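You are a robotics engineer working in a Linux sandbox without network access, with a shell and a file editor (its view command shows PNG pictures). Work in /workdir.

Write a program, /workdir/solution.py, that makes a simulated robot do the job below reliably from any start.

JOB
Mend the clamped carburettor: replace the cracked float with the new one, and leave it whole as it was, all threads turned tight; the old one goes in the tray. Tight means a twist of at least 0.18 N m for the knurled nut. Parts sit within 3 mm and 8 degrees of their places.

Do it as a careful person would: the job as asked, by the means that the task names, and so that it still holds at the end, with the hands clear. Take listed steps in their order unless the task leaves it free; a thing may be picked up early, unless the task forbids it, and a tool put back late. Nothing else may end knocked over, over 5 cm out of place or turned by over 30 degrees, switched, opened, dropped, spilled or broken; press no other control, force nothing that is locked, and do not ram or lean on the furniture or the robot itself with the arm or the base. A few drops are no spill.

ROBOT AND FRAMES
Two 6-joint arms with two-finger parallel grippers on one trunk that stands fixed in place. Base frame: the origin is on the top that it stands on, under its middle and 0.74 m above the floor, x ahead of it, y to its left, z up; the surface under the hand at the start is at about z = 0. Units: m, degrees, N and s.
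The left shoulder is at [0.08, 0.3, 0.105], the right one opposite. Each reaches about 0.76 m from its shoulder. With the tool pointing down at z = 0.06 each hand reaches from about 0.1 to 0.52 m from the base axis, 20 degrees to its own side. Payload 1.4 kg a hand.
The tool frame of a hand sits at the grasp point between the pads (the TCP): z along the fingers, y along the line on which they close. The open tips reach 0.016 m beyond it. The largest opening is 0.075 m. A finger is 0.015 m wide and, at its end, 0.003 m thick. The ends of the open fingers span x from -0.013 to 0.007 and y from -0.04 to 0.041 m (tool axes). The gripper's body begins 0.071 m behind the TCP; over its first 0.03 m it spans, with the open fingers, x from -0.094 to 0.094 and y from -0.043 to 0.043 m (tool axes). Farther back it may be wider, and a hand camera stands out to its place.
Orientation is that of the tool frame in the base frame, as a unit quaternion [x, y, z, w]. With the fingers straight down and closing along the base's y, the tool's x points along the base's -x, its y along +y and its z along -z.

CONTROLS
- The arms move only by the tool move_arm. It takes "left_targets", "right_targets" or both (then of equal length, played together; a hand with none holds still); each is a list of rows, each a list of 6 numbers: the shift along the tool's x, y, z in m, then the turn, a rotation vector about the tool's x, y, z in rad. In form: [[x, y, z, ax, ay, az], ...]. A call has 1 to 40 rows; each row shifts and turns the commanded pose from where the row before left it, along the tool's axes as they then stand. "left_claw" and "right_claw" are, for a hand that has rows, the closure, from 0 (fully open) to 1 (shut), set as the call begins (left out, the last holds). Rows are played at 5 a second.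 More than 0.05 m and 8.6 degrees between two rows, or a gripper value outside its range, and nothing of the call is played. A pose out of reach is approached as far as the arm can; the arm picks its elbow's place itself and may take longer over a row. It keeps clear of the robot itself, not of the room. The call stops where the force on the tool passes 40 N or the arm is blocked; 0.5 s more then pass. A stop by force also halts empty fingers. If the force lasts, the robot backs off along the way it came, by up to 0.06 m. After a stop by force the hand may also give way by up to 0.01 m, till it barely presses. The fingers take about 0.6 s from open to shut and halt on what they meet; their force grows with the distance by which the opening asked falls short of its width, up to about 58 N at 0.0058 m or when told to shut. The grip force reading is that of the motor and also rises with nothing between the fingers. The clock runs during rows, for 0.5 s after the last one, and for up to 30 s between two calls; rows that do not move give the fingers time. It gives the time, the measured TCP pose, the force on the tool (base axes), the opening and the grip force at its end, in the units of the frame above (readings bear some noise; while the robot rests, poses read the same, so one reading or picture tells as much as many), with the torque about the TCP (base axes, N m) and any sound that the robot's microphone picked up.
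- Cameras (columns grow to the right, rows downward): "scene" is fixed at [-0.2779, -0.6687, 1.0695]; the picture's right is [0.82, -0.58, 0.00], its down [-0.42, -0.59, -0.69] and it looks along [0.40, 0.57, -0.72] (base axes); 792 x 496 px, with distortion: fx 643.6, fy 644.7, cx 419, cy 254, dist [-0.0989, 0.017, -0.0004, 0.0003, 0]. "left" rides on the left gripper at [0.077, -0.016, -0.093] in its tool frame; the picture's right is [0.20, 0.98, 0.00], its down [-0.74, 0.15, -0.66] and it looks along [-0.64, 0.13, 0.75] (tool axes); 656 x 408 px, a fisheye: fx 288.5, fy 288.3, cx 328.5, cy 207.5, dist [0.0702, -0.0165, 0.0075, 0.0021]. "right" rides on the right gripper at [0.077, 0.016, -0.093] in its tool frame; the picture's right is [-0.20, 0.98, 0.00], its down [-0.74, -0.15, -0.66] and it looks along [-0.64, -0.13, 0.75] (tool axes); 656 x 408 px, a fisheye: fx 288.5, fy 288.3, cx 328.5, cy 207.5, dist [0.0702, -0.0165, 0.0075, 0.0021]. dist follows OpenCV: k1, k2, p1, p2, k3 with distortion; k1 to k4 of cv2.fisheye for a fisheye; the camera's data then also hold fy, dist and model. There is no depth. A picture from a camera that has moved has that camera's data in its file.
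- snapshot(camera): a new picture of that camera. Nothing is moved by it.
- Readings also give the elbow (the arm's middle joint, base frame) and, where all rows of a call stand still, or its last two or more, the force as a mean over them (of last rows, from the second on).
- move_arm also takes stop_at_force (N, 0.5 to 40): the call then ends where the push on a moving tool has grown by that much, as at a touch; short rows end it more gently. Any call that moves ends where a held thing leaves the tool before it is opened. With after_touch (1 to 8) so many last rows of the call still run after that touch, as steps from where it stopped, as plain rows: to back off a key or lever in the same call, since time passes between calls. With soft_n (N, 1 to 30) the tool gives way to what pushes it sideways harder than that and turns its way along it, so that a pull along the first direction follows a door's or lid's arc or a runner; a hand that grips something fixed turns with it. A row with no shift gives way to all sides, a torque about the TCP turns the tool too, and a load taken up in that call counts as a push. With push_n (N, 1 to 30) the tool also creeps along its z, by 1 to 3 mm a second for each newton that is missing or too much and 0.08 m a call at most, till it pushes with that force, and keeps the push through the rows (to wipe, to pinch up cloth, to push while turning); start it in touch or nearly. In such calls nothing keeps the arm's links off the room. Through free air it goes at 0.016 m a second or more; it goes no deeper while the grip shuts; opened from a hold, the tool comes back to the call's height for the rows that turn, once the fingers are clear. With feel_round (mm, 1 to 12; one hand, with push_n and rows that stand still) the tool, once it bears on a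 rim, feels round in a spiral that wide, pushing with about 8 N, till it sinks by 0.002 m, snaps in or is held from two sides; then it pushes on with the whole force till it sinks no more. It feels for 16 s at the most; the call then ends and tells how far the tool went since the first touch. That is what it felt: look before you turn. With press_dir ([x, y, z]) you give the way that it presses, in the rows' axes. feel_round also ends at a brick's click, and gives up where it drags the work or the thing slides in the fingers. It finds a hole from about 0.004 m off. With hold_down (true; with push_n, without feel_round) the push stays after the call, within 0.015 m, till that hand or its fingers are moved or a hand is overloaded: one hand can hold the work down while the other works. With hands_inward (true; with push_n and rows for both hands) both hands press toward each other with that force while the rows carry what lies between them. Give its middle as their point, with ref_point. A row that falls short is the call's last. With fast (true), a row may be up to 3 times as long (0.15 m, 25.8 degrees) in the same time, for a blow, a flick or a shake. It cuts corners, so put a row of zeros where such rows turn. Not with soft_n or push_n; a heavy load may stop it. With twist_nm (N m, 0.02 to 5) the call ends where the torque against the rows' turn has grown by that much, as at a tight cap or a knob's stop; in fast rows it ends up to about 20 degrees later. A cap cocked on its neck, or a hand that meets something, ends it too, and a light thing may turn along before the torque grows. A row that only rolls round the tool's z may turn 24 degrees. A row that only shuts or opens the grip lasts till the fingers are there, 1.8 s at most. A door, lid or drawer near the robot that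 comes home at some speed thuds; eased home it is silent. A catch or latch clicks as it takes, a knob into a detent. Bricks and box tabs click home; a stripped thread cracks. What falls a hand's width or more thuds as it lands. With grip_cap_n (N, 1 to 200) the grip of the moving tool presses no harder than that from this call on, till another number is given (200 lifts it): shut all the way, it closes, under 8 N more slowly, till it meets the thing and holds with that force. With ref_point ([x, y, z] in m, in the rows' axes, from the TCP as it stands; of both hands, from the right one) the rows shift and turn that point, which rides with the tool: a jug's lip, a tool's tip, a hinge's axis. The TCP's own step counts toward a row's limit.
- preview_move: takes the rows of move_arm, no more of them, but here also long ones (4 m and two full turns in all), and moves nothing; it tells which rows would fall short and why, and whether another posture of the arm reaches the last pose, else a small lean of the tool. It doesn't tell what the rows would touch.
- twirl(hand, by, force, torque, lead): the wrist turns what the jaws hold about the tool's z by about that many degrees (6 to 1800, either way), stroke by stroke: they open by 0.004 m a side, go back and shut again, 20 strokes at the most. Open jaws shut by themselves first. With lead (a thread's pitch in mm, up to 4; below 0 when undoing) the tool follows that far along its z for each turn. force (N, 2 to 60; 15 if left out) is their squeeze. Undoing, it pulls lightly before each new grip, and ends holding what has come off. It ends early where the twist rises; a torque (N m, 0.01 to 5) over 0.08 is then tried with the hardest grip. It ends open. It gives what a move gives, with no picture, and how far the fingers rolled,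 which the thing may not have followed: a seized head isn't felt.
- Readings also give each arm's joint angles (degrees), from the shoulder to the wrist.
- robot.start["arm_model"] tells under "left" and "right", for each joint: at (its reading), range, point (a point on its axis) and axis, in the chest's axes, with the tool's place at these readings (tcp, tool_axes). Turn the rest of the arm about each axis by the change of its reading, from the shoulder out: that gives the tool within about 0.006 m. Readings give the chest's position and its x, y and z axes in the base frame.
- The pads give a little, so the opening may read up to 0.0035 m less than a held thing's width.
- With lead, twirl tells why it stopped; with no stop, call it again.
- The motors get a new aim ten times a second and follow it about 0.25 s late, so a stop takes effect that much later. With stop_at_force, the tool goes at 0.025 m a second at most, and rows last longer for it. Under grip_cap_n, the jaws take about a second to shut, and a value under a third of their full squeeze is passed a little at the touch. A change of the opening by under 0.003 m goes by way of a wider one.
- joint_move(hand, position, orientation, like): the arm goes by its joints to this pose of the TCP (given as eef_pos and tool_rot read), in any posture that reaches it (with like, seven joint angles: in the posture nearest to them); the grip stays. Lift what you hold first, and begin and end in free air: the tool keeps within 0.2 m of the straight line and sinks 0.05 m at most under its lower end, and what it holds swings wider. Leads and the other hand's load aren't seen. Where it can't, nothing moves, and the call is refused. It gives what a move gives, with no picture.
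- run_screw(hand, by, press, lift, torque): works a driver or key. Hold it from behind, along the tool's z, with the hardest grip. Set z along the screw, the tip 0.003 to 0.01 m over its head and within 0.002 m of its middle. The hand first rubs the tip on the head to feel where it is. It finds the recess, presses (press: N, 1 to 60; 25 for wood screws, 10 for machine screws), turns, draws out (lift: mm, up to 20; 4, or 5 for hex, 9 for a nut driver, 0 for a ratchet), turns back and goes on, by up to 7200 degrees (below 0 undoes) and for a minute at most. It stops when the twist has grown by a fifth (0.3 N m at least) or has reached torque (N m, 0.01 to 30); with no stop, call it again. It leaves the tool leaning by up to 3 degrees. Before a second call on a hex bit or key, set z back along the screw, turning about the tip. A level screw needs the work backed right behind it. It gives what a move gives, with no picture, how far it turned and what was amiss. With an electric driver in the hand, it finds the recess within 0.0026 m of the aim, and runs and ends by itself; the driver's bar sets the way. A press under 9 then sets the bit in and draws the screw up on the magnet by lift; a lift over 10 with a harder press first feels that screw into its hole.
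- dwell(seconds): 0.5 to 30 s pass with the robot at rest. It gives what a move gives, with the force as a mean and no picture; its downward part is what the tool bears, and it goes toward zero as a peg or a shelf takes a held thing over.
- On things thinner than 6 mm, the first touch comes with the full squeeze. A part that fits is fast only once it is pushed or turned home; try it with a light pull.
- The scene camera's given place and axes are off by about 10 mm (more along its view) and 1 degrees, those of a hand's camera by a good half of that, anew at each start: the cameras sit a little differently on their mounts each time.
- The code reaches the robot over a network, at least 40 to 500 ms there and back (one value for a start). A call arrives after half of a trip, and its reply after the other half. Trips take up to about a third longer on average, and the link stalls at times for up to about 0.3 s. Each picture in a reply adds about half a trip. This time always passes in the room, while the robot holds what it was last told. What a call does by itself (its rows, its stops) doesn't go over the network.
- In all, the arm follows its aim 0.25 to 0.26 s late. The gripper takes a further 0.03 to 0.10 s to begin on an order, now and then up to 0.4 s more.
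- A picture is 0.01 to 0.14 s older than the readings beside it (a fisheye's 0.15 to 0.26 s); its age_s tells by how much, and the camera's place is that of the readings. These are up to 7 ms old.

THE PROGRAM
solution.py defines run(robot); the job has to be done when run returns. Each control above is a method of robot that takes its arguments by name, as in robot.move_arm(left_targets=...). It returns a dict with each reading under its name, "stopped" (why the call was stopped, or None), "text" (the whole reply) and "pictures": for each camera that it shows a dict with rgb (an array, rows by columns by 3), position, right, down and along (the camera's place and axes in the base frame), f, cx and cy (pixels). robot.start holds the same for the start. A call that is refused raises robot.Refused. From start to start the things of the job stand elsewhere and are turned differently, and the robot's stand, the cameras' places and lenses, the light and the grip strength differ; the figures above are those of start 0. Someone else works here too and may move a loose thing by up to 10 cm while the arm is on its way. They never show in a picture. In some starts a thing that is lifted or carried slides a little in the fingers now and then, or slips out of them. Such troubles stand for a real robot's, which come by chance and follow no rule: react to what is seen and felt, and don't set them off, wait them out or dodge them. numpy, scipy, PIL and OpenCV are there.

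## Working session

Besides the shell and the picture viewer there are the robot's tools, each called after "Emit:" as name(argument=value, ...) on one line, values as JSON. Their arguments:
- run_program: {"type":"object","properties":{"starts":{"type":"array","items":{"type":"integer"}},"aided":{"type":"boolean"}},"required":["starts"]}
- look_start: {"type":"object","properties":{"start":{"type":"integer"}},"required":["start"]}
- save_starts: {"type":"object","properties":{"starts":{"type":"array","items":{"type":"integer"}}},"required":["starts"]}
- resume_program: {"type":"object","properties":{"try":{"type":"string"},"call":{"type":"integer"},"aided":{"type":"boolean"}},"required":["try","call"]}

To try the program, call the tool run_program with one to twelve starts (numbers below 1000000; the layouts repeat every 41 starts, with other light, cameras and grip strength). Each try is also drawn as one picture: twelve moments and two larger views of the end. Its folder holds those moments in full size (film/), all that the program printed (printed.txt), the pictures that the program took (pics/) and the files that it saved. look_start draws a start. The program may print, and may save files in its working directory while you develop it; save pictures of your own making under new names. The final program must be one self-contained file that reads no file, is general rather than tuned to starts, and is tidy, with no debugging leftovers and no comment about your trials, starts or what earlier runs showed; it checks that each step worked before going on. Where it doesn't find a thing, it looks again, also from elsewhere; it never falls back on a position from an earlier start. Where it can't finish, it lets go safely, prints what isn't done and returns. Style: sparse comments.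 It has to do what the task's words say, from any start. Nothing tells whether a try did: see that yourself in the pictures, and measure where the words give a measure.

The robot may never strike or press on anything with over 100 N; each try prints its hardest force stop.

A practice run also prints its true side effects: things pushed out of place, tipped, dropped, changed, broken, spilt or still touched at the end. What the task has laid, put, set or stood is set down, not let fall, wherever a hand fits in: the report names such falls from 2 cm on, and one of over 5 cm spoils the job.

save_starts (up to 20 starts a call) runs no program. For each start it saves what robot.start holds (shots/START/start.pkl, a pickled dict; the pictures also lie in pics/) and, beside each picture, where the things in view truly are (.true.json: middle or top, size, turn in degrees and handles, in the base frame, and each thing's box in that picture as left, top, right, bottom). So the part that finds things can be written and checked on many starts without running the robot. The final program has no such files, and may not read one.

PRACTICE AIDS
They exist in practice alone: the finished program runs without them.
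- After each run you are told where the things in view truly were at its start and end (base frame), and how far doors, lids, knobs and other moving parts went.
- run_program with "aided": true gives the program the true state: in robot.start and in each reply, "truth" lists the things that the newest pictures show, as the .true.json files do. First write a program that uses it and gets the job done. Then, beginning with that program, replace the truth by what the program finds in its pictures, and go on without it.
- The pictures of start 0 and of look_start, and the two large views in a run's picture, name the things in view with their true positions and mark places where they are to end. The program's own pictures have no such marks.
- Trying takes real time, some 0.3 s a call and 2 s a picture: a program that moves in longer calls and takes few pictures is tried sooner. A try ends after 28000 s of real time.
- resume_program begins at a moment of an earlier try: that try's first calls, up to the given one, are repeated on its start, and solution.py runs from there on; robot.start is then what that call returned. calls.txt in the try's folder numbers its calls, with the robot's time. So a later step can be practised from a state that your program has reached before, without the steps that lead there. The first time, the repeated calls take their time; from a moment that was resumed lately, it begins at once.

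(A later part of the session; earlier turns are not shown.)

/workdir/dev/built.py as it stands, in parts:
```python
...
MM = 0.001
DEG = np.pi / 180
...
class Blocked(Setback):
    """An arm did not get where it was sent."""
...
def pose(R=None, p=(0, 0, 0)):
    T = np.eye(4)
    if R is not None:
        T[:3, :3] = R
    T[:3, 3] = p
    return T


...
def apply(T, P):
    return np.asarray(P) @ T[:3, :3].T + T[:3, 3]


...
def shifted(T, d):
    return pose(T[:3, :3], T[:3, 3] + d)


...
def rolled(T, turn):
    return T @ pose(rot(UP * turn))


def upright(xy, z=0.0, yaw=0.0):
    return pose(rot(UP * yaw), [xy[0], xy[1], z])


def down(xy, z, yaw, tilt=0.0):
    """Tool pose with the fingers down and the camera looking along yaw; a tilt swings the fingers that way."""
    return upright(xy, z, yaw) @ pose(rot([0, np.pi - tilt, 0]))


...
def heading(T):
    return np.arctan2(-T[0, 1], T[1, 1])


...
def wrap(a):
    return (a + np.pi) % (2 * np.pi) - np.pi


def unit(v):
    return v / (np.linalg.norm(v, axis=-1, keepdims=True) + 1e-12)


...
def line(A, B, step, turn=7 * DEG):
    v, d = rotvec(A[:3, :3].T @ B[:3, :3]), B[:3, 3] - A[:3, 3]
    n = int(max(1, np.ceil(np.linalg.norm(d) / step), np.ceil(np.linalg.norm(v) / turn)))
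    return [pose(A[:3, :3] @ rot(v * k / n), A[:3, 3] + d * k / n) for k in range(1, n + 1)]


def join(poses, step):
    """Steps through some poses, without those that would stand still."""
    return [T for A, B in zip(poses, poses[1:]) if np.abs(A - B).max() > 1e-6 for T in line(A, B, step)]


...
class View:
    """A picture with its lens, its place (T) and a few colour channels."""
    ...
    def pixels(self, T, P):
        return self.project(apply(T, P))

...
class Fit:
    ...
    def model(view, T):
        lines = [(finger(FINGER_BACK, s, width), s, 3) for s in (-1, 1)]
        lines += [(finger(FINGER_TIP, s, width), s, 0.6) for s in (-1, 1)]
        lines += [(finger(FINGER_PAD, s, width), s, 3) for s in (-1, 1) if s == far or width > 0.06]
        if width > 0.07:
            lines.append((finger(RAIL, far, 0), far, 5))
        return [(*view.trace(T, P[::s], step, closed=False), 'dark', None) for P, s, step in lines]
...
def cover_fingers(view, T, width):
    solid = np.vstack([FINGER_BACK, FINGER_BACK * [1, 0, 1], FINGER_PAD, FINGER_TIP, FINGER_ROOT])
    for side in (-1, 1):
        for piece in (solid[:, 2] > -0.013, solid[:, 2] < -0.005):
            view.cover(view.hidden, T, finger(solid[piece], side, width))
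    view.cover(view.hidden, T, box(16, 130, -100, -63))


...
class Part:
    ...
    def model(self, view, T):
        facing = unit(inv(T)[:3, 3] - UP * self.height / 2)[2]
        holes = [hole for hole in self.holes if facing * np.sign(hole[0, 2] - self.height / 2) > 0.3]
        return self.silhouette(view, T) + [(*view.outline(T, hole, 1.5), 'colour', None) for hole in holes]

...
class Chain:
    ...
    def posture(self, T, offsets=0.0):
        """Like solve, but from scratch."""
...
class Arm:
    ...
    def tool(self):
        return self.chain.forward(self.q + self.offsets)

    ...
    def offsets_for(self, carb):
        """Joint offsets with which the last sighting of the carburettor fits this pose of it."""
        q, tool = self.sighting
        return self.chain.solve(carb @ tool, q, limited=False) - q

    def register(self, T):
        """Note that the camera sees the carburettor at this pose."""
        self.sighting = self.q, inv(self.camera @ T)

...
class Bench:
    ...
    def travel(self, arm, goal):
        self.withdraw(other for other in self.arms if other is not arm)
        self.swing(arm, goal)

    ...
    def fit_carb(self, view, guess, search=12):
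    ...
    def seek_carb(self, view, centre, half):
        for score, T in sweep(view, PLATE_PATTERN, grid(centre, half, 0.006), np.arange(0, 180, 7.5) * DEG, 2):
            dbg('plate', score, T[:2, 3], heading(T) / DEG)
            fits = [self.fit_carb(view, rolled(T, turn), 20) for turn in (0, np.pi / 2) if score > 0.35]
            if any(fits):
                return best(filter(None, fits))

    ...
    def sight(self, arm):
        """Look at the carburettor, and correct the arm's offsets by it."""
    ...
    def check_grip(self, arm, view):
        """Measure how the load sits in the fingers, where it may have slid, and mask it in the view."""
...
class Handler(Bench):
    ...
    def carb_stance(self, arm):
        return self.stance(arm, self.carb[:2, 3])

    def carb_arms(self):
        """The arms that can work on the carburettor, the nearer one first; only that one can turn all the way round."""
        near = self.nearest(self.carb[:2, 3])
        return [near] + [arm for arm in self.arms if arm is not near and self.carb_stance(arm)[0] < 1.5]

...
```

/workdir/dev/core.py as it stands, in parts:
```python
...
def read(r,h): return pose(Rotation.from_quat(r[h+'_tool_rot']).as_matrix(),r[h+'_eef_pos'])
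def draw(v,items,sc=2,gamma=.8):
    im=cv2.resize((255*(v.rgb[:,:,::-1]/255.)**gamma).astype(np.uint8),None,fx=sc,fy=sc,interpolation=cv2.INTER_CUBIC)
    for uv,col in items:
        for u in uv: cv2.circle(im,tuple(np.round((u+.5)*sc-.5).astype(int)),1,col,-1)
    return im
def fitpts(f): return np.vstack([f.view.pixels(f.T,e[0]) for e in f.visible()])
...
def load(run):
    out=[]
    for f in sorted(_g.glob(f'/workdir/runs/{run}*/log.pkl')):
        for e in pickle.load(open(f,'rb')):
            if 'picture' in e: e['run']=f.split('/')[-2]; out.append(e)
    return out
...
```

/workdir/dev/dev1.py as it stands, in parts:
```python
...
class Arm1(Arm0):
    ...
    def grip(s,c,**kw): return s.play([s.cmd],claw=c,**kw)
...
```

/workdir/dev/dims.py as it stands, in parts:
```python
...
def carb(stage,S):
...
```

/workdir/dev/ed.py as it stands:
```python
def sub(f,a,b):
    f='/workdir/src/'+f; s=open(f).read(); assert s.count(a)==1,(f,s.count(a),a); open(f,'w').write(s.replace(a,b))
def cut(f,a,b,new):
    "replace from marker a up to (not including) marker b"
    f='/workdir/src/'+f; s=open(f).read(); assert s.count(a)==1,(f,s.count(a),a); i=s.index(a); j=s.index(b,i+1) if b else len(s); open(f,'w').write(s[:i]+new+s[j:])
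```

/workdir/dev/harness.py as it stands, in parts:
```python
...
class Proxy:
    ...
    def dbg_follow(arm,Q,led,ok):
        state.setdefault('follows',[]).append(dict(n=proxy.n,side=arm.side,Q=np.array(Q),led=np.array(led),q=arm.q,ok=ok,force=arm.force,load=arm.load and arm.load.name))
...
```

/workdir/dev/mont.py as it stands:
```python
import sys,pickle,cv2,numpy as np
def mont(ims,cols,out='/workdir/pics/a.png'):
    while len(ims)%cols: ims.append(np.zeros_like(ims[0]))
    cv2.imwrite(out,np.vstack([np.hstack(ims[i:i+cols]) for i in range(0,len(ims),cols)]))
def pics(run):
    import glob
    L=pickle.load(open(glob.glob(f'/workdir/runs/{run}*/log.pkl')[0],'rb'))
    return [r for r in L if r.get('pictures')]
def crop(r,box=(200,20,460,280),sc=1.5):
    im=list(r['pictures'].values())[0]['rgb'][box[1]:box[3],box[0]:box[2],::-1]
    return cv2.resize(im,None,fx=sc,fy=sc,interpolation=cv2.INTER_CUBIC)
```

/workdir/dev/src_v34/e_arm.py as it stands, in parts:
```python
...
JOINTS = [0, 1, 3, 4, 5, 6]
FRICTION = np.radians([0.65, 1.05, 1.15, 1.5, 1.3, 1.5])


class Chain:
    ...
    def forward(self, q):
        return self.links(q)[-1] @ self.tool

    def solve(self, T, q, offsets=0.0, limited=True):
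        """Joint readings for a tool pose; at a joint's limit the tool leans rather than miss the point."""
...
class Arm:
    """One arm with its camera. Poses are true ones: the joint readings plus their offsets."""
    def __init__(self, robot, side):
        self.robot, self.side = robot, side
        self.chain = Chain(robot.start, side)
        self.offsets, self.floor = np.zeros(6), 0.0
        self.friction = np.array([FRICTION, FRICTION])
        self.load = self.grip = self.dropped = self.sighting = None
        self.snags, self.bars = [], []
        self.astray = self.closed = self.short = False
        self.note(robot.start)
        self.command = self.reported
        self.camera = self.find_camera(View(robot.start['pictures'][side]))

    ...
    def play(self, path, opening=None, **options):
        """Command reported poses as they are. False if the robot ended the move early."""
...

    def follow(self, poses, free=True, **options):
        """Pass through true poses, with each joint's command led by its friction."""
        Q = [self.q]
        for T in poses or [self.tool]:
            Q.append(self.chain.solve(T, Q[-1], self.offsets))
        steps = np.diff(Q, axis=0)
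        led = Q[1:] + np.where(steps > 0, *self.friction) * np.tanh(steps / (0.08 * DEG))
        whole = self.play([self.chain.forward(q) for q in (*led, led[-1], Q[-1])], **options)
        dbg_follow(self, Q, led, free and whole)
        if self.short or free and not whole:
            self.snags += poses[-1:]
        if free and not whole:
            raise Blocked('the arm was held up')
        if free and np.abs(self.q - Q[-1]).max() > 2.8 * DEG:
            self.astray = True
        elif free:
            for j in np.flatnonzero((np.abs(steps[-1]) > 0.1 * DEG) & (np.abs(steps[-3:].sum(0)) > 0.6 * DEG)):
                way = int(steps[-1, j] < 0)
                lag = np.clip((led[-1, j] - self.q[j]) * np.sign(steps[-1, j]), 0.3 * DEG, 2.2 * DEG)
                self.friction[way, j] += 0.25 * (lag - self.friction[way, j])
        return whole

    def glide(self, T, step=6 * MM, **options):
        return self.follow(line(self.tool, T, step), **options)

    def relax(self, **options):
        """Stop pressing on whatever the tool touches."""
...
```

```bash
cd /workdir/dev && cat > u2.py <<'E'
from core import *
import sys
def dbg(*a): pass
start=pickle.load(open('/workdir/shots/92/start.pkl','rb'))
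class R: pass
r=R(); r.start=start
job=Job(r); arm=job.arms[0]
v0=View(start['pictures']['left']); mount=inv(arm.reported)@v0.T
job.mounted=[job.new]
ims=[]
for n in (197,199,208,210,218,220,228,230,239,241,250,252):
    p=json.load(open(f'/workdir/runs/038_start92/pics/{n}_left.json')); p['rgb']=cv2.imread(f'/workdir/runs/038_start92/pics/{n}_left.png')[:,:,::-1]
    v=View(p); rep=v.T@inv(mount)
    arm.q=arm.chain.posture(rep); arm.width=.05
    if n==197: arm.offsets=np.radians([-0.78,1.6,-1.48,3.35,1.92,-0.19]); arm.load=job.cup; arm.grip=pose(rot([0,np.pi,0]),[0,0,.022]); job.carb=upright((.232,.008),0,-48*DEG)
    v.T=arm.tool@arm.camera; cover_fingers(v,inv(arm.camera),arm.width)
    job.check_grip(arm,v)
    fit=job.fit_carb(v,job.carb) or job.seek_carb(v,job.carb[:2,3],.12)
    T=min((rolled(fit.T,t) for t in (0,np.pi)),key=lambda T:abs(wrap(heading(v.T@T)-heading(job.carb))))
    arm.register(T); arm.offsets=arm.offsets_for(job.carb)
    print(n,'support',round(fit.support,2),np.array(fit.shares),fit.count,'cup hole rel',(apply(arm.carried,UP*.033)-job.carb[:3,3])*1000,'offsets',arm.offsets/DEG,'grip',arm.grip[:3,3]*1000,arm.pitch/DEG)
    if n in (197,199):
        cup=np.vstack([v.pixels(inv(arm.camera)@arm.grip,e[0]) for e in job.cup.model(v,inv(arm.camera)@arm.grip)])
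        ims.append(draw(v,[(fitpts(fit),(0,255,0)),(cup,(0,0,255))],3)[:900,650:1320])
cv2.imwrite('/tmp/m.png',np.hstack(ims))
E
timeout 200 python u2.py
```

```text
camera left 0.95 [ 1.86 -0.88 -4.42 -6.36 12.74  3.11]
camera right 0.9570815450643777 [ 0.92  1.14 -1.73 -0.31 -2.4   8.29]
grip cup [0.83 0.83 0.31 0.39] [-0.17  0.21 22.36] [ 0.17  0.21 -0.36  1.22 13.94  0.  ]
carb fit 1 0.97 [0.   1.   0.96] 204
197 support 0.97 [0.   1.   0.96] 204 cup hole rel [ -3.9    3.21 145.  ] offsets [-0.74  3.44 -3.7   4.81  2.03 -0.97] grip [ 0.36  0.11 21.6 ] 0.7986702686315978
grip cup [0.84 0.85 0.5  0.5 ] [-0.21  0.25 22.48] [ 0.58  0.13 -0.88 -0.39  2.46 -0.  ]
carb fit 1 0.99 [0.   1.   0.99] 210
199 support 0.99 [0.   1.   0.99] 210 cup hole rel [ -1.89   1.85 122.44] offsets [-0.73  3.38 -3.57  4.85  2.02 -1.06] grip [ 0.32  0.14 21.71] 0.9396728171116718
grip cup [0.82 0.81 0.3  0.3 ] [-0.77  0.22 22.42] [  1.1    0.07  -0.7   -1.58 -33.34   0.  ]
carb fit 1 0.98 [0.   0.97 0.99] 216
208 support 0.98 [0.   0.97 0.99] 216 cup hole rel [ -0.7    1.01 152.17] offsets [-0.62  3.08 -3.39  4.55  2.22 -0.82] grip [-0.23  0.12 21.65] -0.9705018125026474
grip cup [0.82 0.81 0.38 0.54] [-0.86  0.24 22.63] [ 0.61  0.12 -0.98 -0.85 -0.25 -0.  ]
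carb fit 1 0.98 [0.   1.   0.97] 213
210 support 0.98 [0.   1.   0.97] 213 cup hole rel [ -0.89   1.31 125.36] offsets [-0.66  3.16 -3.46  4.68  2.25 -0.85] grip [-0.33  0.13 21.86] -0.98484001396481
grip cup [0.55 0.51 0.37 0.3 ] [-1.36  0.17 22.22] [ 1.03  0.03 -0.38 -1.93 -7.22 -0.  ]
carb fit 1 0.98 [0.   0.96 0.99] 220
218 support 0.98 [0.   0.96 0.99] 220 cup hole rel [  0.98  -1.08 153.04] offsets [-0.58  2.75 -3.13  4.21  2.32 -0.7 ] grip [-0.82  0.07 21.45] -1.3983083791900137
grip cup [0.63 0.64 0.49 0.5 ] [-1.92  0.07 22.64] [  1.06   0.01  -1.22  -1.2  -59.94  -0.  ]
carb fit 1 1.0 [0. 1. 1.] 204
220 support 1.0 [0. 1. 1.] 204 cup hole rel [ -1.84   3.5  123.67] offsets [-0.67  3.14 -3.43  4.6   2.24 -0.85] grip [-1.37 -0.03 21.87] -4.832647325146458
grip cup [0.78 0.78 0.38 0.26] [-2.21  0.11 22.34] [  0.79   0.14  -0.53  -4.35 -48.01  -0.  ]
carb fit 1 1.0 [0.   1.   0.99] 211
228 support 1.0 [0.   1.   0.99] 211 cup hole rel [  0.53   0.11 150.34] offsets [-0.61  2.79 -3.22  4.07  2.36 -0.59] grip [-1.66  0.01 21.57] -7.583558485346159
grip cup [0.84 0.85 0.47 0.49] [-2.32  0.06 22.74] [ 0.5   0.06 -1.25 -4.26  0.09 -0.  ]
carb fit 1 0.99 [0.   1.   0.99] 190
230 support 0.99 [0.   1.   0.99] 190 cup hole rel [ -0.49   1.75 123.16] offsets [-0.67  2.69 -3.1   3.92  2.43 -0.61] grip [-1.77 -0.04 21.97] -7.5785049369094715
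grip cup [0.84 0.65 0.34 0.3 ] [-2.16  0.04 21.98] [  0.38   0.08  -0.05  -1.45 -13.59  -0.  ]
carb fit 1 0.99 [0.   1.   0.99] 215
239 support 0.99 [0.   1.   0.99] 215 cup hole rel [  0.    -1.24 150.02] offsets [-0.64  2.67 -2.98  3.85  2.35 -0.64] grip [-1.61 -0.06 21.21] -8.357234048475533
grip cup [0.84 0.82 0.44 0.47] [-2.53  0.04 22.77] [ 0.68  0.12 -1.68 -3.5   7.34 -0.  ]
carb fit 1 1.0 [0.   1.   0.99] 200
241 support 1.0 [0.   1.   0.99] 200 cup hole rel [ -0.09  -0.45 124.82] offsets [-0.62  2.54 -2.96  3.77  2.39 -0.72] grip [-1.99 -0.06 22.  ] -7.936948439635582
grip cup [0.83 0.65 0.34 0.3 ] [-2.23  0.02 22.15] [ 0.22  0.08 -0.17 -0.57 -5.99 -0.  ]
carb fit 1 1.0 [0. 1. 1.] 204
250 support 1.0 [0. 1. 1.] 204 cup hole rel [ -0.21   2.13 149.94] offsets [-0.64  2.84 -3.22  4.09  2.31 -0.66] grip [-1.69 -0.08 21.38] -8.28027699302404
grip cup [0.77 0.79 0.39 0.51] [-2.36 -0.02 22.71] [ 0.48  0.09 -1.41 -1.78  8.95  0.  ]
carb fit 1 0.99 [0.   1.   0.99] 197
252 support 0.99 [0.   1.   0.99] 197 cup hole rel [  0.55   0.61 123.11] offsets [-0.6   2.57 -2.89  3.74  2.43 -0.67] grip [-1.81 -0.12 21.94] -7.7672130803203965
```

View /tmp/m.png

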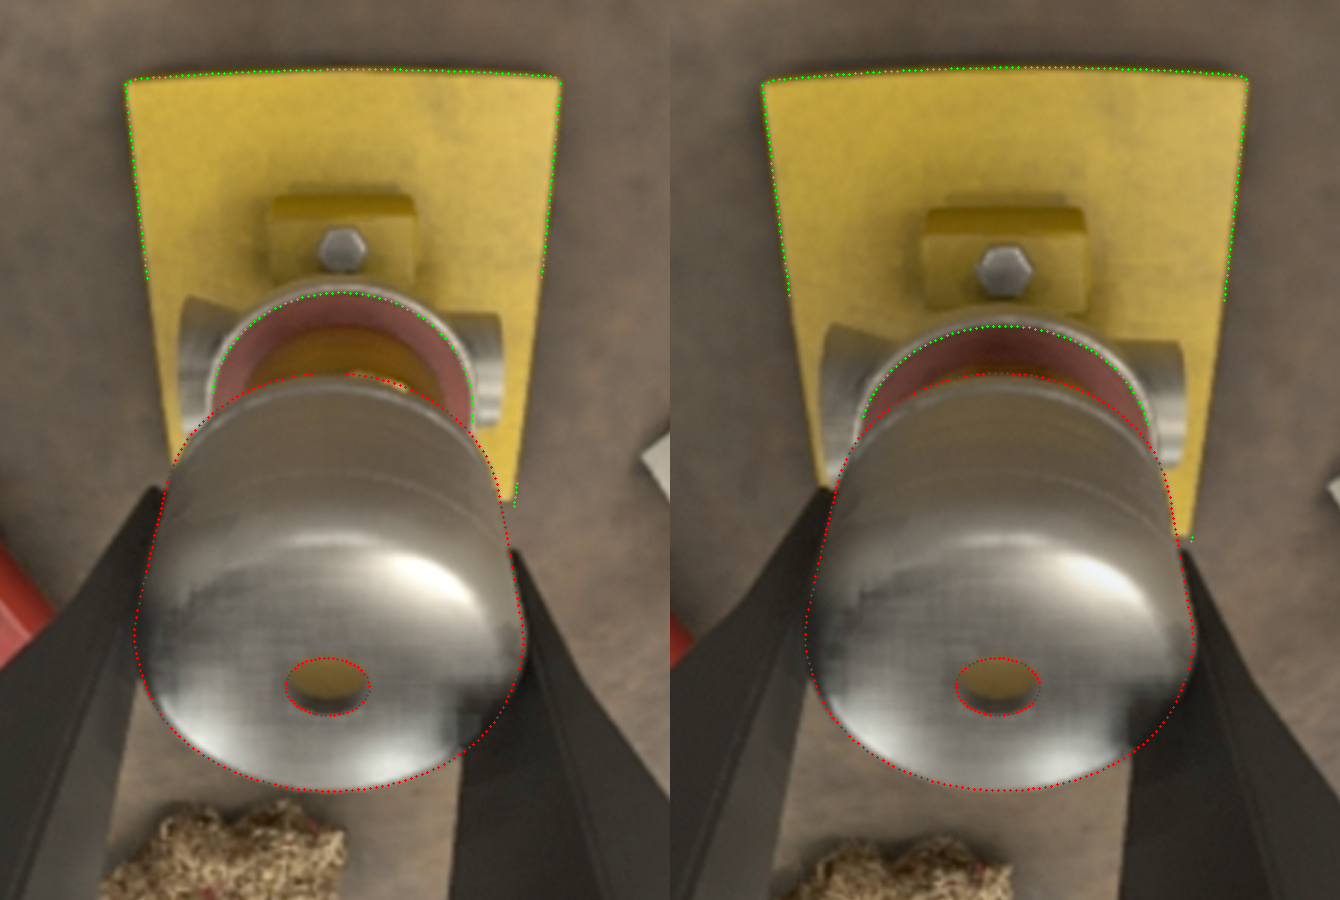

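```bash
cd /workdir/dev && cat > u3.py <<'E'
import pickle,glob,numpy as np
np.set_printoptions(precision=2,suppress=True,linewidth=190)
rows=[]
for f in sorted(glob.glob('/workdir/runs/03[3-9]_*/follows.pkl')):
    F=pickle.load(open(f,'rb')) or []
    for x in F:
        if not x['ok']: continue
        Q,led,q=np.degrees(x['Q']),np.degrees(x['led']),np.degrees(x['q'])
        S=np.diff(Q,axis=0)
        for j in range(6):
            s=S[:,j]; d=np.sign(s[-1])
            if abs(s[-1])<.15: continue
            k=len(s)-1
            while k>0 and s[k-1]*d>0: k-=1
            run=abs(s[k:].sum())
            if run>1.5 and len(s)-k>=3: rows.append((f.split('/')[-2]+x['side'][0],j,d,abs(s[-1]),(led[-1,j]-q[j])*d,Q[-1,1],Q[-1,2],bool(x['load'])))
R=np.array([r[1:] for r in rows],float); N=np.array([r[0] for r in rows])
for j in range(6):
    for d in (1,-1):
        m=(R[:,0]==j)&(R[:,1]==d); r=R[m]
        out=[]
        for lo,hi in ((.15,.6),(.6,1.5),(1.5,3),(3,9)):
            k=(r[:,2]>=lo)&(r[:,2]<hi); out.append('%4d %.2f±%.2f'%(k.sum(),r[k,3].mean(),r[k,3].std()) if k.sum()>3 else ' '*14)
        out.append('|| by q1')
        for lo,hi in ((-60,-10),(-10,5),(5,15),(15,25),(25,70)):
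            k=(r[:,4]>=lo)&(r[:,4]<hi); out.append('%4d %.2f±%.2f'%(k.sum(),r[k,3].mean(),r[k,3].std()) if k.sum()>3 else ' '*14)
        n=N[m]; per=[r[n==a,3].mean() for a in set(n) if (n==a).sum()>=4]; within=[r[n==a,3].std() for a in set(n) if (n==a).sum()>=4]
        print(j,'%+d'%d,' '.join(out),'| between %.2f within %.2f'%(np.std(per),np.mean(within)))
E
timeout 200 python u3.py
```

```text
0 +1   32 0.48±0.41   49 0.59±0.29   46 0.58±0.30  390 0.54±0.47 || by q1  268 0.59±0.51   74 0.53±0.27  107 0.52±0.38   60 0.36±0.30    8 0.49±0.25 | between 0.21 within 0.24
0 -1   23 0.67±0.21   44 0.70±0.24   33 0.76±0.52  371 0.64±0.51 || by q1  312 0.68±0.53  121 0.62±0.41   21 0.60±0.26   17 0.51±0.16                | between 0.25 within 0.25
1 +1  203 0.98±0.45  170 1.03±0.36  100 1.01±0.46   80 0.93±0.44 || by q1   94 0.69±0.33  214 0.89±0.35  109 1.09±0.34   94 1.22±0.35   42 1.44±0.58 | between 0.20 within 0.31
1 -1  103 1.05±0.42  135 1.23±0.46  115 1.06±0.43   70 0.94±0.33 || by q1  291 0.95±0.36   78 1.19±0.35   33 1.61±0.32   11 1.74±0.48   10 1.95±0.37 | between 0.20 within 0.37
2 +1  170 1.02±0.47  420 0.93±0.45   88 0.99±0.35  245 0.90±0.40 || by q1  441 0.94±0.45  249 0.90±0.37  103 0.98±0.41   78 1.00±0.32   52 0.96±0.72 | between 0.24 within 0.33
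2 -1  111 1.33±0.45  168 1.33±0.51   81 1.29±0.64   68 1.40±0.71 || by q1   80 1.35±0.41  144 1.29±0.56  109 1.34±0.64   87 1.34±0.54   11 1.65±0.82 | between 0.28 within 0.38
3 +1  143 1.34±0.40  162 1.63±0.49   34 2.10±0.49   15 1.92±0.39 || by q1  205 1.39±0.48   43 1.86±0.44   41 1.92±0.49   64 1.72±0.40                | between 0.30 within 0.31
3 -1   95 1.45±0.44  371 1.54±0.51   16 1.70±0.43  178 1.82±0.42 || by q1  181 1.61±0.42  237 1.57±0.49  106 1.59±0.34   81 1.55±0.30   55 1.88±0.93 | between 0.26 within 0.34
4 +1    7 1.39±0.15                   7 2.21±0.17   27 2.08±0.36 || by q1   34 1.99±0.42    8 2.03±0.35                                              | between 0.25 within 0.28
4 -1                                  5 2.04±0.38   14 1.94±0.26 || by q1   10 1.95±0.39    8 1.84±0.34    4 1.75±0.34                               | between 0.00 within 0.20
5 +1   34 1.04±0.49    6 1.39±0.19   21 1.54±0.52   85 1.59±0.39 || by q1   82 1.35±0.55   31 1.50±0.46   20 1.67±0.27    9 1.55±0.12    4 1.54±0.20 | between 0.34 within 0.29
5 -1   52 1.08±0.23   12 1.07±0.61   17 1.31±0.40  127 1.69±0.41 || by q1  120 1.39±0.50   48 1.56±0.50   19 1.70±0.30   17 1.61±0.22    4 1.23±0.21 | between 0.28 within 0.32
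```

```bash
cd /workdir && python - <<'E'
import glob,re,numpy as np
np.set_printoptions(precision=2,suppress=True)
D={}
for f in sorted(glob.glob('runs/03[0-9]_*/dbg.txt')):
    L=open(f).read().split('\n'); last=None
    for l in L:
        m=re.search(r'HELD ERR (.*) tool axes \[(.*)\]',l)
        if m: last=(m[1],np.array(m[2].split(),float))
        if ' align ' in l and last:
            D.setdefault(last[0],[]).append(last[1]); last=None
for k,v in D.items():
    v=np.array(v); print(k,len(v),'mean',v.mean(0),'std',v.std(0),'max lateral',np.sort(np.hypot(v[:,0],v[:,1]))[-5:])
n=c=0
for f in sorted(glob.glob('runs/03[0-9]_*/dbg.txt')):
    t=open(f).read(); n+=t.count(' entry '); c+=t.count(' circled ')
    for l in t.split('\n'):
        if ' circled ' in l or 'does not go down' in l or 'did not catch' in l: print(f.split('/')[1],l[:100])
print(n,c)
E
```

```text
new float 17 mean [-0.11 -0.02 -1.09] std [0.41 0.37 0.52] max lateral [0.75 0.76 0.8  0.87 1.09]
cup 17 mean [-0.57  0.09  0.03] std [0.64 0.42 0.68] max lateral [1.2  1.22 1.46 1.61 1.76]
nut 17 mean [ 0.33 -0.57 -1.3 ] std [0.92 0.6  0.8 ] max lateral [1.36 1.47 1.55 2.01 3.38]
34 0
```

```bash
cd /workdir/dev && cat ed.py && sed -n 1,12p ../src/e_arm.py && python - <<'E'
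from ed import sub
p='../src/e_arm.py'; s=open(p).read()
a=s.index('    def follow(self'); b=s.index('    def glide(self')
open('old_follow.txt','w').write(s[a:b])
new='''    def follow(self, poses, free=True, **options):
        """Pass through true poses, with each joint's command led by its friction."""
        Q, led, way = [self.q], [], np.zeros(6)
        for T in poses or [self.tool]:
            Q.append(self.chain.solve(T, Q[-1], self.offsets))
            way = np.clip(way + (Q[-1] - Q[-2]) / (0.12 * DEG), -1, 1)
            lead = way * (1 + BURDEN * np.sin(Q[-1]))
            led.append(Q[-1] + np.where(way > 0, *self.friction) * lead)
        whole = self.play([self.chain.forward(q) for q in (*led, led[-1], Q[-1])], **options)
        dbg_follow(self, Q, led, free and whole)
        if self.short or free and not whole:
            self.snags += poses[-1:]
        if free and not whole:
            raise Blocked('the arm was held up')
        if free and np.abs(self.q - Q[-1]).max() > 2.8 * DEG:
            self.astray = True
        elif free:
            moved = (Q[-1] - Q[-4:][0]) * way > 0.6 * DEG
            for j in np.flatnonzero(np.abs(way) == 1):
                friction = self.friction[int(way[j] < 0)]
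                lag = np.clip((led[-1][j] - self.q[j]) / lead[j], 0.3 * DEG, 2.2 * DEG)
                if moved[j] or lag > friction[j]:
                    friction[j] += 0.25 * (lag - friction[j])
        return whole

'''
s=s[:a]+new+s[b:]
s=s.replace("FRICTION = np.radians([0.65, 1.05, 1.15, 1.5, 1.3, 1.5])\n","""# How far each joint lags, going forward and going back; the shoulder lags more the farther it leans out.
FRICTION = np.radians([[0.55, 0.96, 0.95, 1.45, 1.4, 1.4], [0.68, 1.3, 1.3, 1.5, 1.4, 1.4]])
BURDEN = np.array([0, 0.85, 0, 0, 0, 0])
""").replace("self.friction = np.array([FRICTION, FRICTION])","self.friction = FRICTION.copy()")
open(p,'w').write(s)
E
cat >> harness.py <<'E'
def settle(job,proxy):
    "old and new friction lead, on moves like those over the stud"
    import textwrap
    ns=dict(vars(B)); exec(textwrap.dedent(open('/workdir/dev/old_follow.txt').read()),ns)
    new=B.Arm.follow; old=ns['follow']; arm=job.carb_arms()[0]; xy=job.carb[:2,3]; yaw=job.carb_stance(arm)[1]; MM=B.MM
    job.travel(arm,B.down(xy,.15,yaw)); job.sight(arm)
    fr={'new':arm.friction,'old':np.radians([[0.65,1.05,1.15,1.5,1.3,1.5]]*2)}; res={'old':[],'new':[]}
    rng=np.random.default_rng(1)
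    for k in range(10):
        away=np.r_[rng.uniform(-.004,.004,2),rng.uniform(.012,.03)]
        for name,f in (('old',old),('new',new)):
            B.Arm.follow=f; arm.friction=fr[name]; G=B.down(xy,.14,yaw); arm.glide(B.shifted(G,away)); aim=G; out=[]
            for t in range(3):
                high=B.shifted(aim,B.UP*8*MM); arm.follow(B.line(arm.tool,high,4*MM)+B.line(high,aim,2.7*MM))
                miss=(arm.tool-G)[:3,3]; out.append(miss*1000); aim=B.shifted(aim,-.4*miss*[1,1,0])
            res[name].append(out)
    for name in res:
        r=np.array(res[name]); lat=np.hypot(r[...,0],r[...,1])
        print(name,'q1 %.0f'%np.degrees(arm.q[1]),'lateral rms',np.sqrt((lat**2).mean(0)),'best of 3 <1.1: %d'%(lat.min(1)<1.1).sum(),'z rms',np.sqrt((r[...,2]**2).mean(0)),'friction',np.degrees(fr[name]).round(1).tolist())
E
./build.sh ', stop=1, extra=harness.settle' ''
```

```text
def sub(f,a,b):
    f='/workdir/src/'+f; s=open(f).read(); assert s.count(a)==1,(f,s.count(a),a); open(f,'w').write(s.replace(a,b))
def cut(f,a,b,new):
    "replace from marker a up to (not including) marker b"
    f='/workdir/src/'+f; s=open(f).read(); assert s.count(a)==1,(f,s.count(a),a); i=s.index(a); j=s.index(b,i+1) if b else len(s); open(f,'w').write(s[:i]+new+s[j:])


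# ---------------------------------------------------------------- arms

JOINTS = [0, 1, 3, 4, 5, 6]
FRICTION = np.radians([0.65, 1.05, 1.15, 1.5, 1.3, 1.5])


class Chain:
    """Kinematics of one arm, from the robot's own model."""

    def __init__(self, start, side):
```

Emit:
run_program(starts=[92,99,88], aided=true)

```text
start 92: the program ran to its end; ended at 196 s after 96 calls; force stops 0; side effects: none; picture: runs/043_start92/film.png
truly, at the start (base frame, m): clamped carburettor middle [0.232, 0.008, 0.053], turned -48.0 degrees; new float middle [0.246, 0.175, 0.011], turned -38.0 degrees; float cup middle [0.232, 0.008, 0.083], turned -48.0 degrees; knurled nut middle [0.232, 0.008, 0.107], turned -48.0 degrees; scrap top [0.185, -0.18, 0.004], turned -115.0 degrees; choke knob middle [0.448, -0.318, 0.054], slid to 0.0 (shut 0.0, open 0.013); pilot jet middle [0.495, -0.315, 0.083], turned -70.0 degrees; idle screw middle [0.483, -0.352, 0.079], turned to 180.0 degrees (shut 0.0, open 540.0); throttle lever middle [0.47, -0.343, 0.047], turned to -0.0 degrees (shut 0.0, open 75.0); stripped carburettor middle [0.493, -0.308, 0.046], turned -70.0 degrees; oily cotton waste middle [0.367, -0.234, 0.016]; carburettor leaflet middle [0.426, 0.242, 0.133], turned -91.0 degrees; bowl screw middle [0.51, -0.189, 0.003], turned 72.0 degrees; bowl screw middle [0.56, -0.237, 0.003], turned 9.0 degrees; twin float middle [0.554, -0.201, 0.009], turned -67.0 degrees; pebble middle [0.212, 0.447, 0.002], turned -40.0 degrees
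truly, at the end (base frame, m): clamped carburettor middle [0.232, 0.008, 0.053], turned -48.0 degrees; new float middle [0.246, 0.175, 0.011], turned -38.0 degrees; float cup middle [0.232, 0.008, 0.083], turned -48.0 degrees; knurled nut middle [0.232, 0.008, 0.107], turned -48.0 degrees; scrap top [0.185, -0.18, 0.004], turned -115.0 degrees; big screwdriver middle [0.307, -0.461, 0.013], turned 33.0 degrees; tray middle [0.185, -0.18, 0.012], turned -115.0 degrees; oily cotton waste middle [0.367, -0.234, 0.016]; carburettor leaflet middle [0.426, 0.242, 0.133], turned -91.0 degrees; choke knob middle [0.448, -0.318, 0.054], slid to 0.0 (shut 0.0, open 0.013); throttle lever middle [0.47, -0.343, 0.047], turned to -0.0 degrees (shut 0.0, open 75.0); idle screw middle [0.483, -0.352, 0.079], turned to 180.0 degrees (shut 0.0, open 540.0); pilot jet middle [0.495, -0.315, 0.083], turned -70.0 degrees; plunger nut middle [0.528, -0.164, 0.006], turned -125.0 degrees; stripped carburettor middle [0.493, -0.308, 0.046], turned -70.0 degrees; bowl screw middle [0.51, -0.189, 0.003], turned 72.0 degrees
truly, parts that move: choke knob slides from 0 (shut) to 13 (open) mm: 0 at the start, 0 to 0 on the way, 0 at the end; idle screw turns from 0 (shut) to 540 (open) degrees: 180 at the start, 180 to 180 on the way, 180 at the end; throttle lever turns from 0 (shut) to 75 (open) degrees: -0 at the start, -0 to -0 on the way, -0 at the end
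old q1 26 lateral rms [1.08 0.7  0.59] best of 3 <1.1: 10 z rms [1.28 1.16 1.28] friction [[0.6, 1.1, 1.3, 1.5, 1.3, 1.5], [0.6, 1.9, 1.2, 1.4, 1.3, 1.3]]
new q1 26 lateral rms [1.11 1.53 1.34] best of 3 <1.1: 8 z rms [1.31 0.76 0.83] friction [[0.6, 1.0, 1.0, 1.6, 1.4, 1.4], [0.7, 1.7, 1.2, 1.2, 1.4, 1.3]]
[96] FINISHED
real 110.88898420333862 robot 195.8

start 99: the program ran to its end; ended at 203 s after 96 calls; force stops 0; side effects: none; picture: runs/043_start99/film.png
truly, at the start (base frame, m): clamped carburettor middle [0.24, -0.012, 0.053], turned -82.0 degrees; new float middle [0.221, 0.247, 0.011], turned 18.0 degrees; float cup middle [0.24, -0.012, 0.083], turned -82.0 degrees; knurled nut middle [0.24, -0.012, 0.107], turned -82.0 degrees; scrap top [0.183, -0.233, 0.004], turned -82.0 degrees; choke knob middle [0.448, -0.318, 0.054], slid to 0.0 (shut 0.0, open 0.013); pilot jet middle [0.495, -0.315, 0.083], turned -70.0 degrees; idle screw middle [0.483, -0.352, 0.079], turned to 180.0 degrees (shut 0.0, open 540.0); throttle lever middle [0.47, -0.343, 0.047], turned to -0.0 degrees (shut 0.0, open 75.0); oily cotton waste middle [0.367, -0.234, 0.016]; stripped carburettor middle [0.493, -0.308, 0.046], turned -70.0 degrees; carburettor leaflet middle [0.433, 0.23, 0.133], turned -86.0 degrees; bowl screw middle [0.51, -0.189, 0.003], turned 72.0 degrees; bowl screw middle [0.56, -0.237, 0.003], turned 9.0 degrees; twin float middle [0.554, -0.201, 0.009], turned -67.0 degrees; pebble middle [0.212, 0.447, 0.002], turned -40.0 degrees
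truly, at the end (base frame, m): clamped carburettor middle [0.24, -0.012, 0.053], turned -82.0 degrees; new float middle [0.221, 0.247, 0.011], turned 18.0 degrees; float cup middle [0.24, -0.012, 0.083], turned -82.0 degrees; knurled nut middle [0.24, -0.012, 0.107], turned -82.0 degrees; scrap top [0.183, -0.233, 0.004], turned -82.0 degrees; pebble middle [0.212, 0.447, 0.002], turned -40.0 degrees; sweet wrapper middle [0.233, 0.459, 0.0], its own corners [[0.211, 0.456, 0.0], [0.249, 0.445, 0.0], [0.255, 0.462, 0.0], [0.216, 0.474, 0.0]], 100% lying open; tray middle [0.183, -0.233, 0.012], turned -82.0 degrees; oily cotton waste middle [0.367, -0.234, 0.016]; carburettor leaflet middle [0.433, 0.23, 0.133], turned -86.0 degrees; fallen leaf middle [0.02, 0.63, 0.002], turned 153.0 degrees; plunger nut middle [0.528, -0.164, 0.006], turned -125.0 degrees; bowl screw middle [0.51, -0.189, 0.003], turned 72.0 degrees; bowl screw middle [0.554, -0.121, 0.003], turned -19.0 degrees; bowl screw middle [0.559, -0.145, 0.003], turned -69.0 degrees; choke knob middle [0.448, -0.318, 0.054], slid to 0.0 (shut 0.0, open 0.013)
truly, parts that move: choke knob slides from 0 (shut) to 13 (open) mm: 0 at the start, 0 to 0 on the way, 0 at the end; idle screw turns from 0 (shut) to 540 (open) degrees: 180 at the start, 180 to 180 on the way, 180 at the end; throttle lever turns from 0 (shut) to 75 (open) degrees: -0 at the start, -0 to -0 on the way, -0 at the end
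old q1 24 lateral rms [2.17 1.16 1.17] best of 3 <1.1: 7 z rms [2.14 2.37 2.67] friction [[0.6, 1.7, 1.0, 1.5, 1.2, 1.5], [0.7, 1.3, 1.5, 1.5, 1.3, 1.5]]
new q1 24 lateral rms [3.56 3.02 3.01] best of 3 <1.1: 2 z rms [3.04 2.55 2.99] friction [[0.6, 1.2, 0.9, 1.5, 1.4, 1.4], [0.8, 1.0, 1.8, 1.5, 1.4, 1.4]]
[96] FINISHED
real 115.85203433036804 robot 203.0

start 88: the program ran to its end; ended at 200 s after 94 calls; force stops 0; side effects: none; picture: runs/043_start88/film.png
truly, at the start (base frame, m): clamped carburettor middle [0.15, 0.038, 0.053], turned -136.0 degrees; new float middle [0.323, 0.087, 0.011], turned 27.0 degrees; float cup middle [0.15, 0.038, 0.083], turned -136.0 degrees; knurled nut middle [0.15, 0.038, 0.107], turned -136.0 degrees; scrap top [0.174, -0.133, 0.004], turned -89.0 degrees; idle screw middle [0.483, -0.252, 0.079], turned to 180.0 degrees (shut 0.0, open 540.0); choke knob middle [0.448, -0.218, 0.054], slid to 0.0 (shut 0.0, open 0.013); throttle lever middle [0.47, -0.243, 0.047], turned to -0.0 degrees (shut 0.0, open 75.0); carburettor leaflet middle [0.412, 0.364, 0.133], turned -101.0 degrees; stripped carburettor middle [0.493, -0.208, 0.046], turned -70.0 degrees; oily cotton waste middle [0.367, -0.134, 0.016]; float pin middle [0.553, -0.324, 0.001], turned -37.0 degrees; jet needle middle [0.57, -0.289, 0.001], turned -44.0 degrees; big screwdriver middle [0.307, -0.361, 0.013], turned 33.0 degrees; fallen leaf middle [0.484, -0.452, 0.001], turned -120.0 degrees; float bowl middle [0.572, -0.396, 0.02], turned -48.0 degrees
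truly, at the end (base frame, m): clamped carburettor middle [0.15, 0.038, 0.053], turned -136.0 degrees; new float middle [0.323, 0.087, 0.011], turned 27.0 degrees; float cup middle [0.15, 0.038, 0.083], turned -136.0 degrees; knurled nut middle [0.15, 0.038, 0.107], turned -136.0 degrees; scrap top [0.174, -0.133, 0.004], turned -89.0 degrees; big screwdriver middle [0.307, -0.361, 0.013], turned 33.0 degrees; tray middle [0.174, -0.133, 0.012], turned -89.0 degrees; oily cotton waste middle [0.367, -0.134, 0.016]; choke knob middle [0.448, -0.218, 0.054], slid to 0.0 (shut 0.0, open 0.013); idle screw middle [0.483, -0.252, 0.079], turned to 180.0 degrees (shut 0.0, open 540.0); throttle lever middle [0.47, -0.243, 0.047], turned to -0.0 degrees (shut 0.0, open 75.0); pilot jet middle [0.495, -0.215, 0.083], turned -70.0 degrees; stripped carburettor middle [0.493, -0.208, 0.046], turned -70.0 degrees; float pin middle [0.553, -0.324, 0.001], turned -37.0 degrees; float bowl middle [0.572, -0.396, 0.02], turned -48.0 degrees; plunger nut middle [0.528, -0.064, 0.006], turned -125.0 degrees
truly, parts that move: idle screw turns from 0 (shut) to 540 (open) degrees: 180 at the start, 180 to 180 on the way, 180 at the end; choke knob slides from 0 (shut) to 13 (open) mm: 0 at the start, 0 to 0 on the way, 0 at the end; throttle lever turns from 0 (shut) to 75 (open) degrees: -0 at the start, -0 to -0 on the way, -0 at the end
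old q1 9 lateral rms [0.92 0.46 0.53] best of 3 <1.1: 10 z rms [2.58 2.56 2.63] friction [[0.6, 1.1, 1.2, 1.7, 1.3, 1.4], [0.6, 1.0, 1.1, 1.5, 1.3, 1.5]]
new q1 9 lateral rms [1.12 0.75 0.73] best of 3 <1.1: 10 z rms [0.68 0.57 0.73] friction [[0.6, 1.0, 1.4, 1.6, 1.4, 1.3], [0.6, 1.8, 1.1, 1.7, 1.4, 1.4]]
[94] FINISHED
real 111.45291042327881 robot 200.1
```

```bash
cd /workdir/dev && python - <<'E'
import pickle,numpy as np
np.set_printoptions(precision=2,suppress=True,linewidth=200)
F=pickle.load(open('/workdir/runs/043_start99/follows.pkl','rb'))[-80:]
for i,x in list(enumerate(F))[48:72]:
    Q,led,q=np.degrees(x['Q']),np.degrees(x['led']),np.degrees(x['q']); e=Q[-1]
    print(('old','new')[i//4%2],i%4,'err',(q-e)[:5],'| j1 Q',(Q-e)[[0,-5,-4,-3,-2],1] if len(Q)>4 else '','led',(led-e)[-4:,1],'| j2 Q',(Q-e)[[0,-4,-2],2],'led',(led-e)[-1,2:4])
E
```

```text
old 0 err [-0.02 -0.11  0.06 -0.45  0.1 ] | j1 Q [4.72 3.58 2.66 1.75 0.87] led [ 1.33  0.43 -0.46 -1.33] | j2 Q [0.67 0.62 0.23] led [-1.39  0.  ]
old 1 err [ 0.16 -0.16  0.87 -0.24  0.33] | j1 Q [-4.49 -1.85 -1.26 -0.84 -0.42] led [0.38 0.8  1.22 1.64] | j2 Q [-0.18 -0.24 -0.08] led [0.74 0.  ]
old 2 err [ 0.14 -0.04  0.91 -0.13  0.22] | j1 Q [-0.3  -0.89 -1.26 -0.84 -0.42] led [-2.56  0.84  1.26  1.68] | j2 Q [ 1.09 -0.24 -0.08] led [0.74 0.  ]
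old 3 err [ 0.19  0.08  0.98 -0.15  0.17] | j1 Q [-0.16 -0.87 -1.25 -0.84 -0.42] led [-2.55  0.85  1.27  1.69] | j2 Q [ 1.1  -0.24 -0.08] led [0.74 0.  ]
new 0 err [ 0.04 -0.02  0.03  0.05 -0.05] | j1 Q [4.74 3.85 2.86 1.89 0.93] led [ 1.48  0.52 -0.41 -1.33] | j2 Q [0.82 0.48 0.19] led [-1.62  1.41]
new 1 err [ 0.03  0.02  0.82 -0.13  0.08] | j1 Q [-4.4  -1.91 -1.26 -0.84 -0.42] led [0.26 0.69 1.11 1.54] | j2 Q [-0.21 -0.24 -0.08] led [ 0.95 -0.6 ]
new 2 err [ 0.11 -0.01  0.75  0.06  0.06] | j1 Q [-0.14 -0.86 -1.26 -0.84 -0.42] led [-2.63  0.69  1.11  1.54] | j2 Q [ 1.06 -0.24 -0.08] led [0.95 1.41]
new 3 err [ 0.07  0.06  0.82 -0.43  0.04] | j1 Q [-0.14 -0.91 -1.25 -0.84 -0.42] led [-2.63  0.69  1.12  1.55] | j2 Q [ 0.95 -0.24 -0.08] led [ 0.95 -0.76]
old 0 err [ 0.06  0.15  0.14 -0.43 -0.22] | j1 Q [5.01 3.5  2.6  1.71 0.85] led [ 1.3   0.42 -0.45 -1.3 ] | j2 Q [1.29 0.53 0.2 ] led [-1.39  0.  ]
old 1 err [ 0.23 -0.06  0.82 -0.05  0.07] | j1 Q [-4.5  -1.76 -1.26 -0.84 -0.42] led [0.41 0.82 1.24 1.67] | j2 Q [-0.77 -0.24 -0.08] led [0.74 0.  ]
old 2 err [ 0.25  0.12  0.74 -0.06  0.07] | j1 Q [-0.24 -0.92 -1.26 -0.84 -0.42] led [-2.59  0.84  1.26  1.68] | j2 Q [ 1.1  -0.24 -0.08] led [0.74 0.  ]
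old 3 err [ 0.26 -0.09  0.9  -0.01 -0.03] | j1 Q [ 0.04 -0.82 -1.25 -0.84 -0.42] led [-2.59  0.81  1.23  1.65] | j2 Q [ 0.87 -0.24 -0.08] led [0.74 0.  ]
new 0 err [ 0.12  0.03  0.2  -0.22 -0.17] | j1 Q [4.84 3.16 2.34 1.54 0.76] led [ 0.98  0.19 -0.58 -1.33] | j2 Q [1.4  0.79 0.29] led [-1.63  0.16]
new 1 err [ 0.13 -0.14  1.21 -0.04  0.42] | j1 Q [-4.62 -1.81 -1.26 -0.84 -0.42] led [0.25 0.67 1.09 1.53] | j2 Q [-0.71 -0.24 -0.08] led [0.95 1.41]
new 2 err [-0.03 -0.11  0.92  0.13 -0.51] | j1 Q [-0.42 -1.05 -1.25 -0.84 -0.42] led [-2.64  0.71  1.14  1.57] | j2 Q [ 1.65 -0.24 -0.08] led [0.95 0.49]
new 3 err [ 0.1  -0.09  1.06 -0.99  0.72] | j1 Q [-0.26 -1.04 -1.25 -0.84 -0.42] led [-2.64  0.74  1.17  1.59] | j2 Q [ 1.14 -0.24 -0.07] led [ 0.95 -1.5 ]
old 0 err [ 0.18 -0.16  0.46 -0.91  0.11] | j1 Q [3.09 3.07 2.28 1.5  0.74] led [ 0.94  0.17 -0.59 -1.34] | j2 Q [2.02 0.65 0.24] led [-1.4  0. ]
old 1 err [ 0.04 -0.14  1.04 -0.59  0.28] | j1 Q [-2.91 -1.51 -1.26 -0.84 -0.42] led [0.4  0.83 1.25 1.67] | j2 Q [-1.16 -0.24 -0.08] led [0.74 0.  ]
old 2 err [ 0.03 -0.03  1.   -0.51  0.23] | j1 Q [-0.24 -0.77 -1.26 -0.84 -0.42] led [-2.56  0.86  1.28  1.71] | j2 Q [ 1.18 -0.24 -0.08] led [0.74 0.  ]
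old 3 err [ 0.    0.2   0.85 -0.3   0.22] | j1 Q [-0.09 -0.87 -1.26 -0.84 -0.42] led [-2.55  0.87  1.29  1.72] | j2 Q [ 1.1  -0.24 -0.08] led [0.74 0.  ]
new 0 err [ 0.19 -0.2   0.22 -0.13 -0.16] | j1 Q [3.1  2.63 1.95 1.28 0.63] led [ 0.56 -0.1  -0.74 -1.36] | j2 Q [2.23 1.21 0.43] led [-1.68  1.42]
new 1 err [ 0.16 -0.02  1.21  0.06  0.55] | j1 Q [-2.95 -1.67 -1.26 -0.84 -0.42] led [0.33 0.75 1.18 1.61] | j2 Q [-1.39 -0.24 -0.08] led [0.95 1.45]
new 2 err [ 0.04 -0.15  1.01 -0.41 -0.48] | j1 Q [-0.33 -1.05 -1.25 -0.84 -0.42] led [-2.59  0.77  1.19  1.62] | j2 Q [ 1.68 -0.24 -0.08] led [ 0.95 -0.74]
new 3 err [ 0.15 -0.1   0.96  0.14  0.51] | j1 Q [-0.16 -0.79 -1.25 -0.84 -0.42] led [-2.59  0.81  1.23  1.66] | j2 Q [ 1.03 -0.24 -0.08] led [0.95 1.45]
```

```bash
cd /workdir/dev && python - <<'E'
from ed import *
cut('e_arm.py',"            moved = (Q[-1] - Q[-4:][0])","        return whole\n\n    def glide",'''            # The lag changes from place to place, so a short move tells most about the next one.
            gain = GAINS[int(np.ptp(Q, axis=0).max() < 8 * DEG)]
            for j in np.flatnonzero(np.abs(way) == 1):
                friction = self.friction[int(way[j] < 0)]
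                friction[j] += gain * (np.clip((led[-1][j] - self.q[j]) / lead[j], 0.1 * DEG, 2.3 * DEG) - friction[j])
''')
sub('e_arm.py',"BURDEN = ","GAINS = 0.2, 0.5\nBURDEN = ")
s=open('harness.py').read(); s=s[:s.index('def settle(job')]
s+='''def settle(job,proxy):
    "old and new friction lead, on moves like those over the stud"
    import textwrap
    ns=dict(vars(B)); exec(textwrap.dedent(open('/workdir/dev/old_follow.txt').read()),ns)
    new=B.Arm.follow; old=ns['follow']; arm=job.carb_arms()[0]; xy=job.carb[:2,3]; yaw=job.carb_stance(arm)[1]; MM=B.MM
    job.travel(arm,B.down(xy,.15,yaw)); job.sight(arm)
    V={'old':(old,None,.4),'n50':(new,(.2,.5),0),'n30':(new,(.2,.3),.3)}
    fr={k:np.radians([[0.65,1.05,1.15,1.5,1.3,1.5]]*2) if k=='old' else arm.friction.copy() for k in V}; res={k:[] for k in V}
    rng=np.random.default_rng(1)
    for k in range(12):
        away=np.r_[rng.uniform(-.004,.004,2),rng.uniform(.012,.03)]; G=B.down(xy-rng.uniform(-.015,.03)*B.unit(xy-arm.chain.base)+rng.uniform(-.01,.01,2),rng.uniform(.136,.15),yaw)
        far=B.shifted(G,[*(-.06*B.unit(xy-arm.chain.base)+rng.uniform(-.02,.02,2)),.01])
        for name,(f,gains,g) in V.items():
            B.Arm.follow=f; B.GAINS=gains; arm.friction=fr[name]; aim=G; out=[]
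            arm.follow(B.line(arm.tool,far,.02)); arm.follow(B.line(arm.tool,B.shifted(G,away),.015))
            for t in range(3):
                high=B.shifted(aim,B.UP*8*MM); arm.follow(B.line(arm.tool,high,4*MM)+B.line(high,aim,2.7*MM))
                miss=(arm.tool-G)[:3,3]; out.append(miss*1000); aim=B.shifted(aim,-g*miss*[1,1,0])
            res[name].append(out)
    for name in res:
        r=np.array(res[name]); lat=np.hypot(r[...,0],r[...,1])
        print(name,'q1 %.0f'%np.degrees(arm.q[1]),'lateral rms',np.sqrt((lat**2).mean(0)),'best of 3 <1.1: %d'%(lat.min(1)<1.1).sum(),'z rms',np.sqrt((r[...,2]**2).mean(0)),'friction',np.degrees(fr[name][:,:4]).round(1).tolist())
'''
open('harness.py','w').write(s)
E
./build.sh ', stop=1, extra=harness.settle' ''
```

```text
(no output)
```

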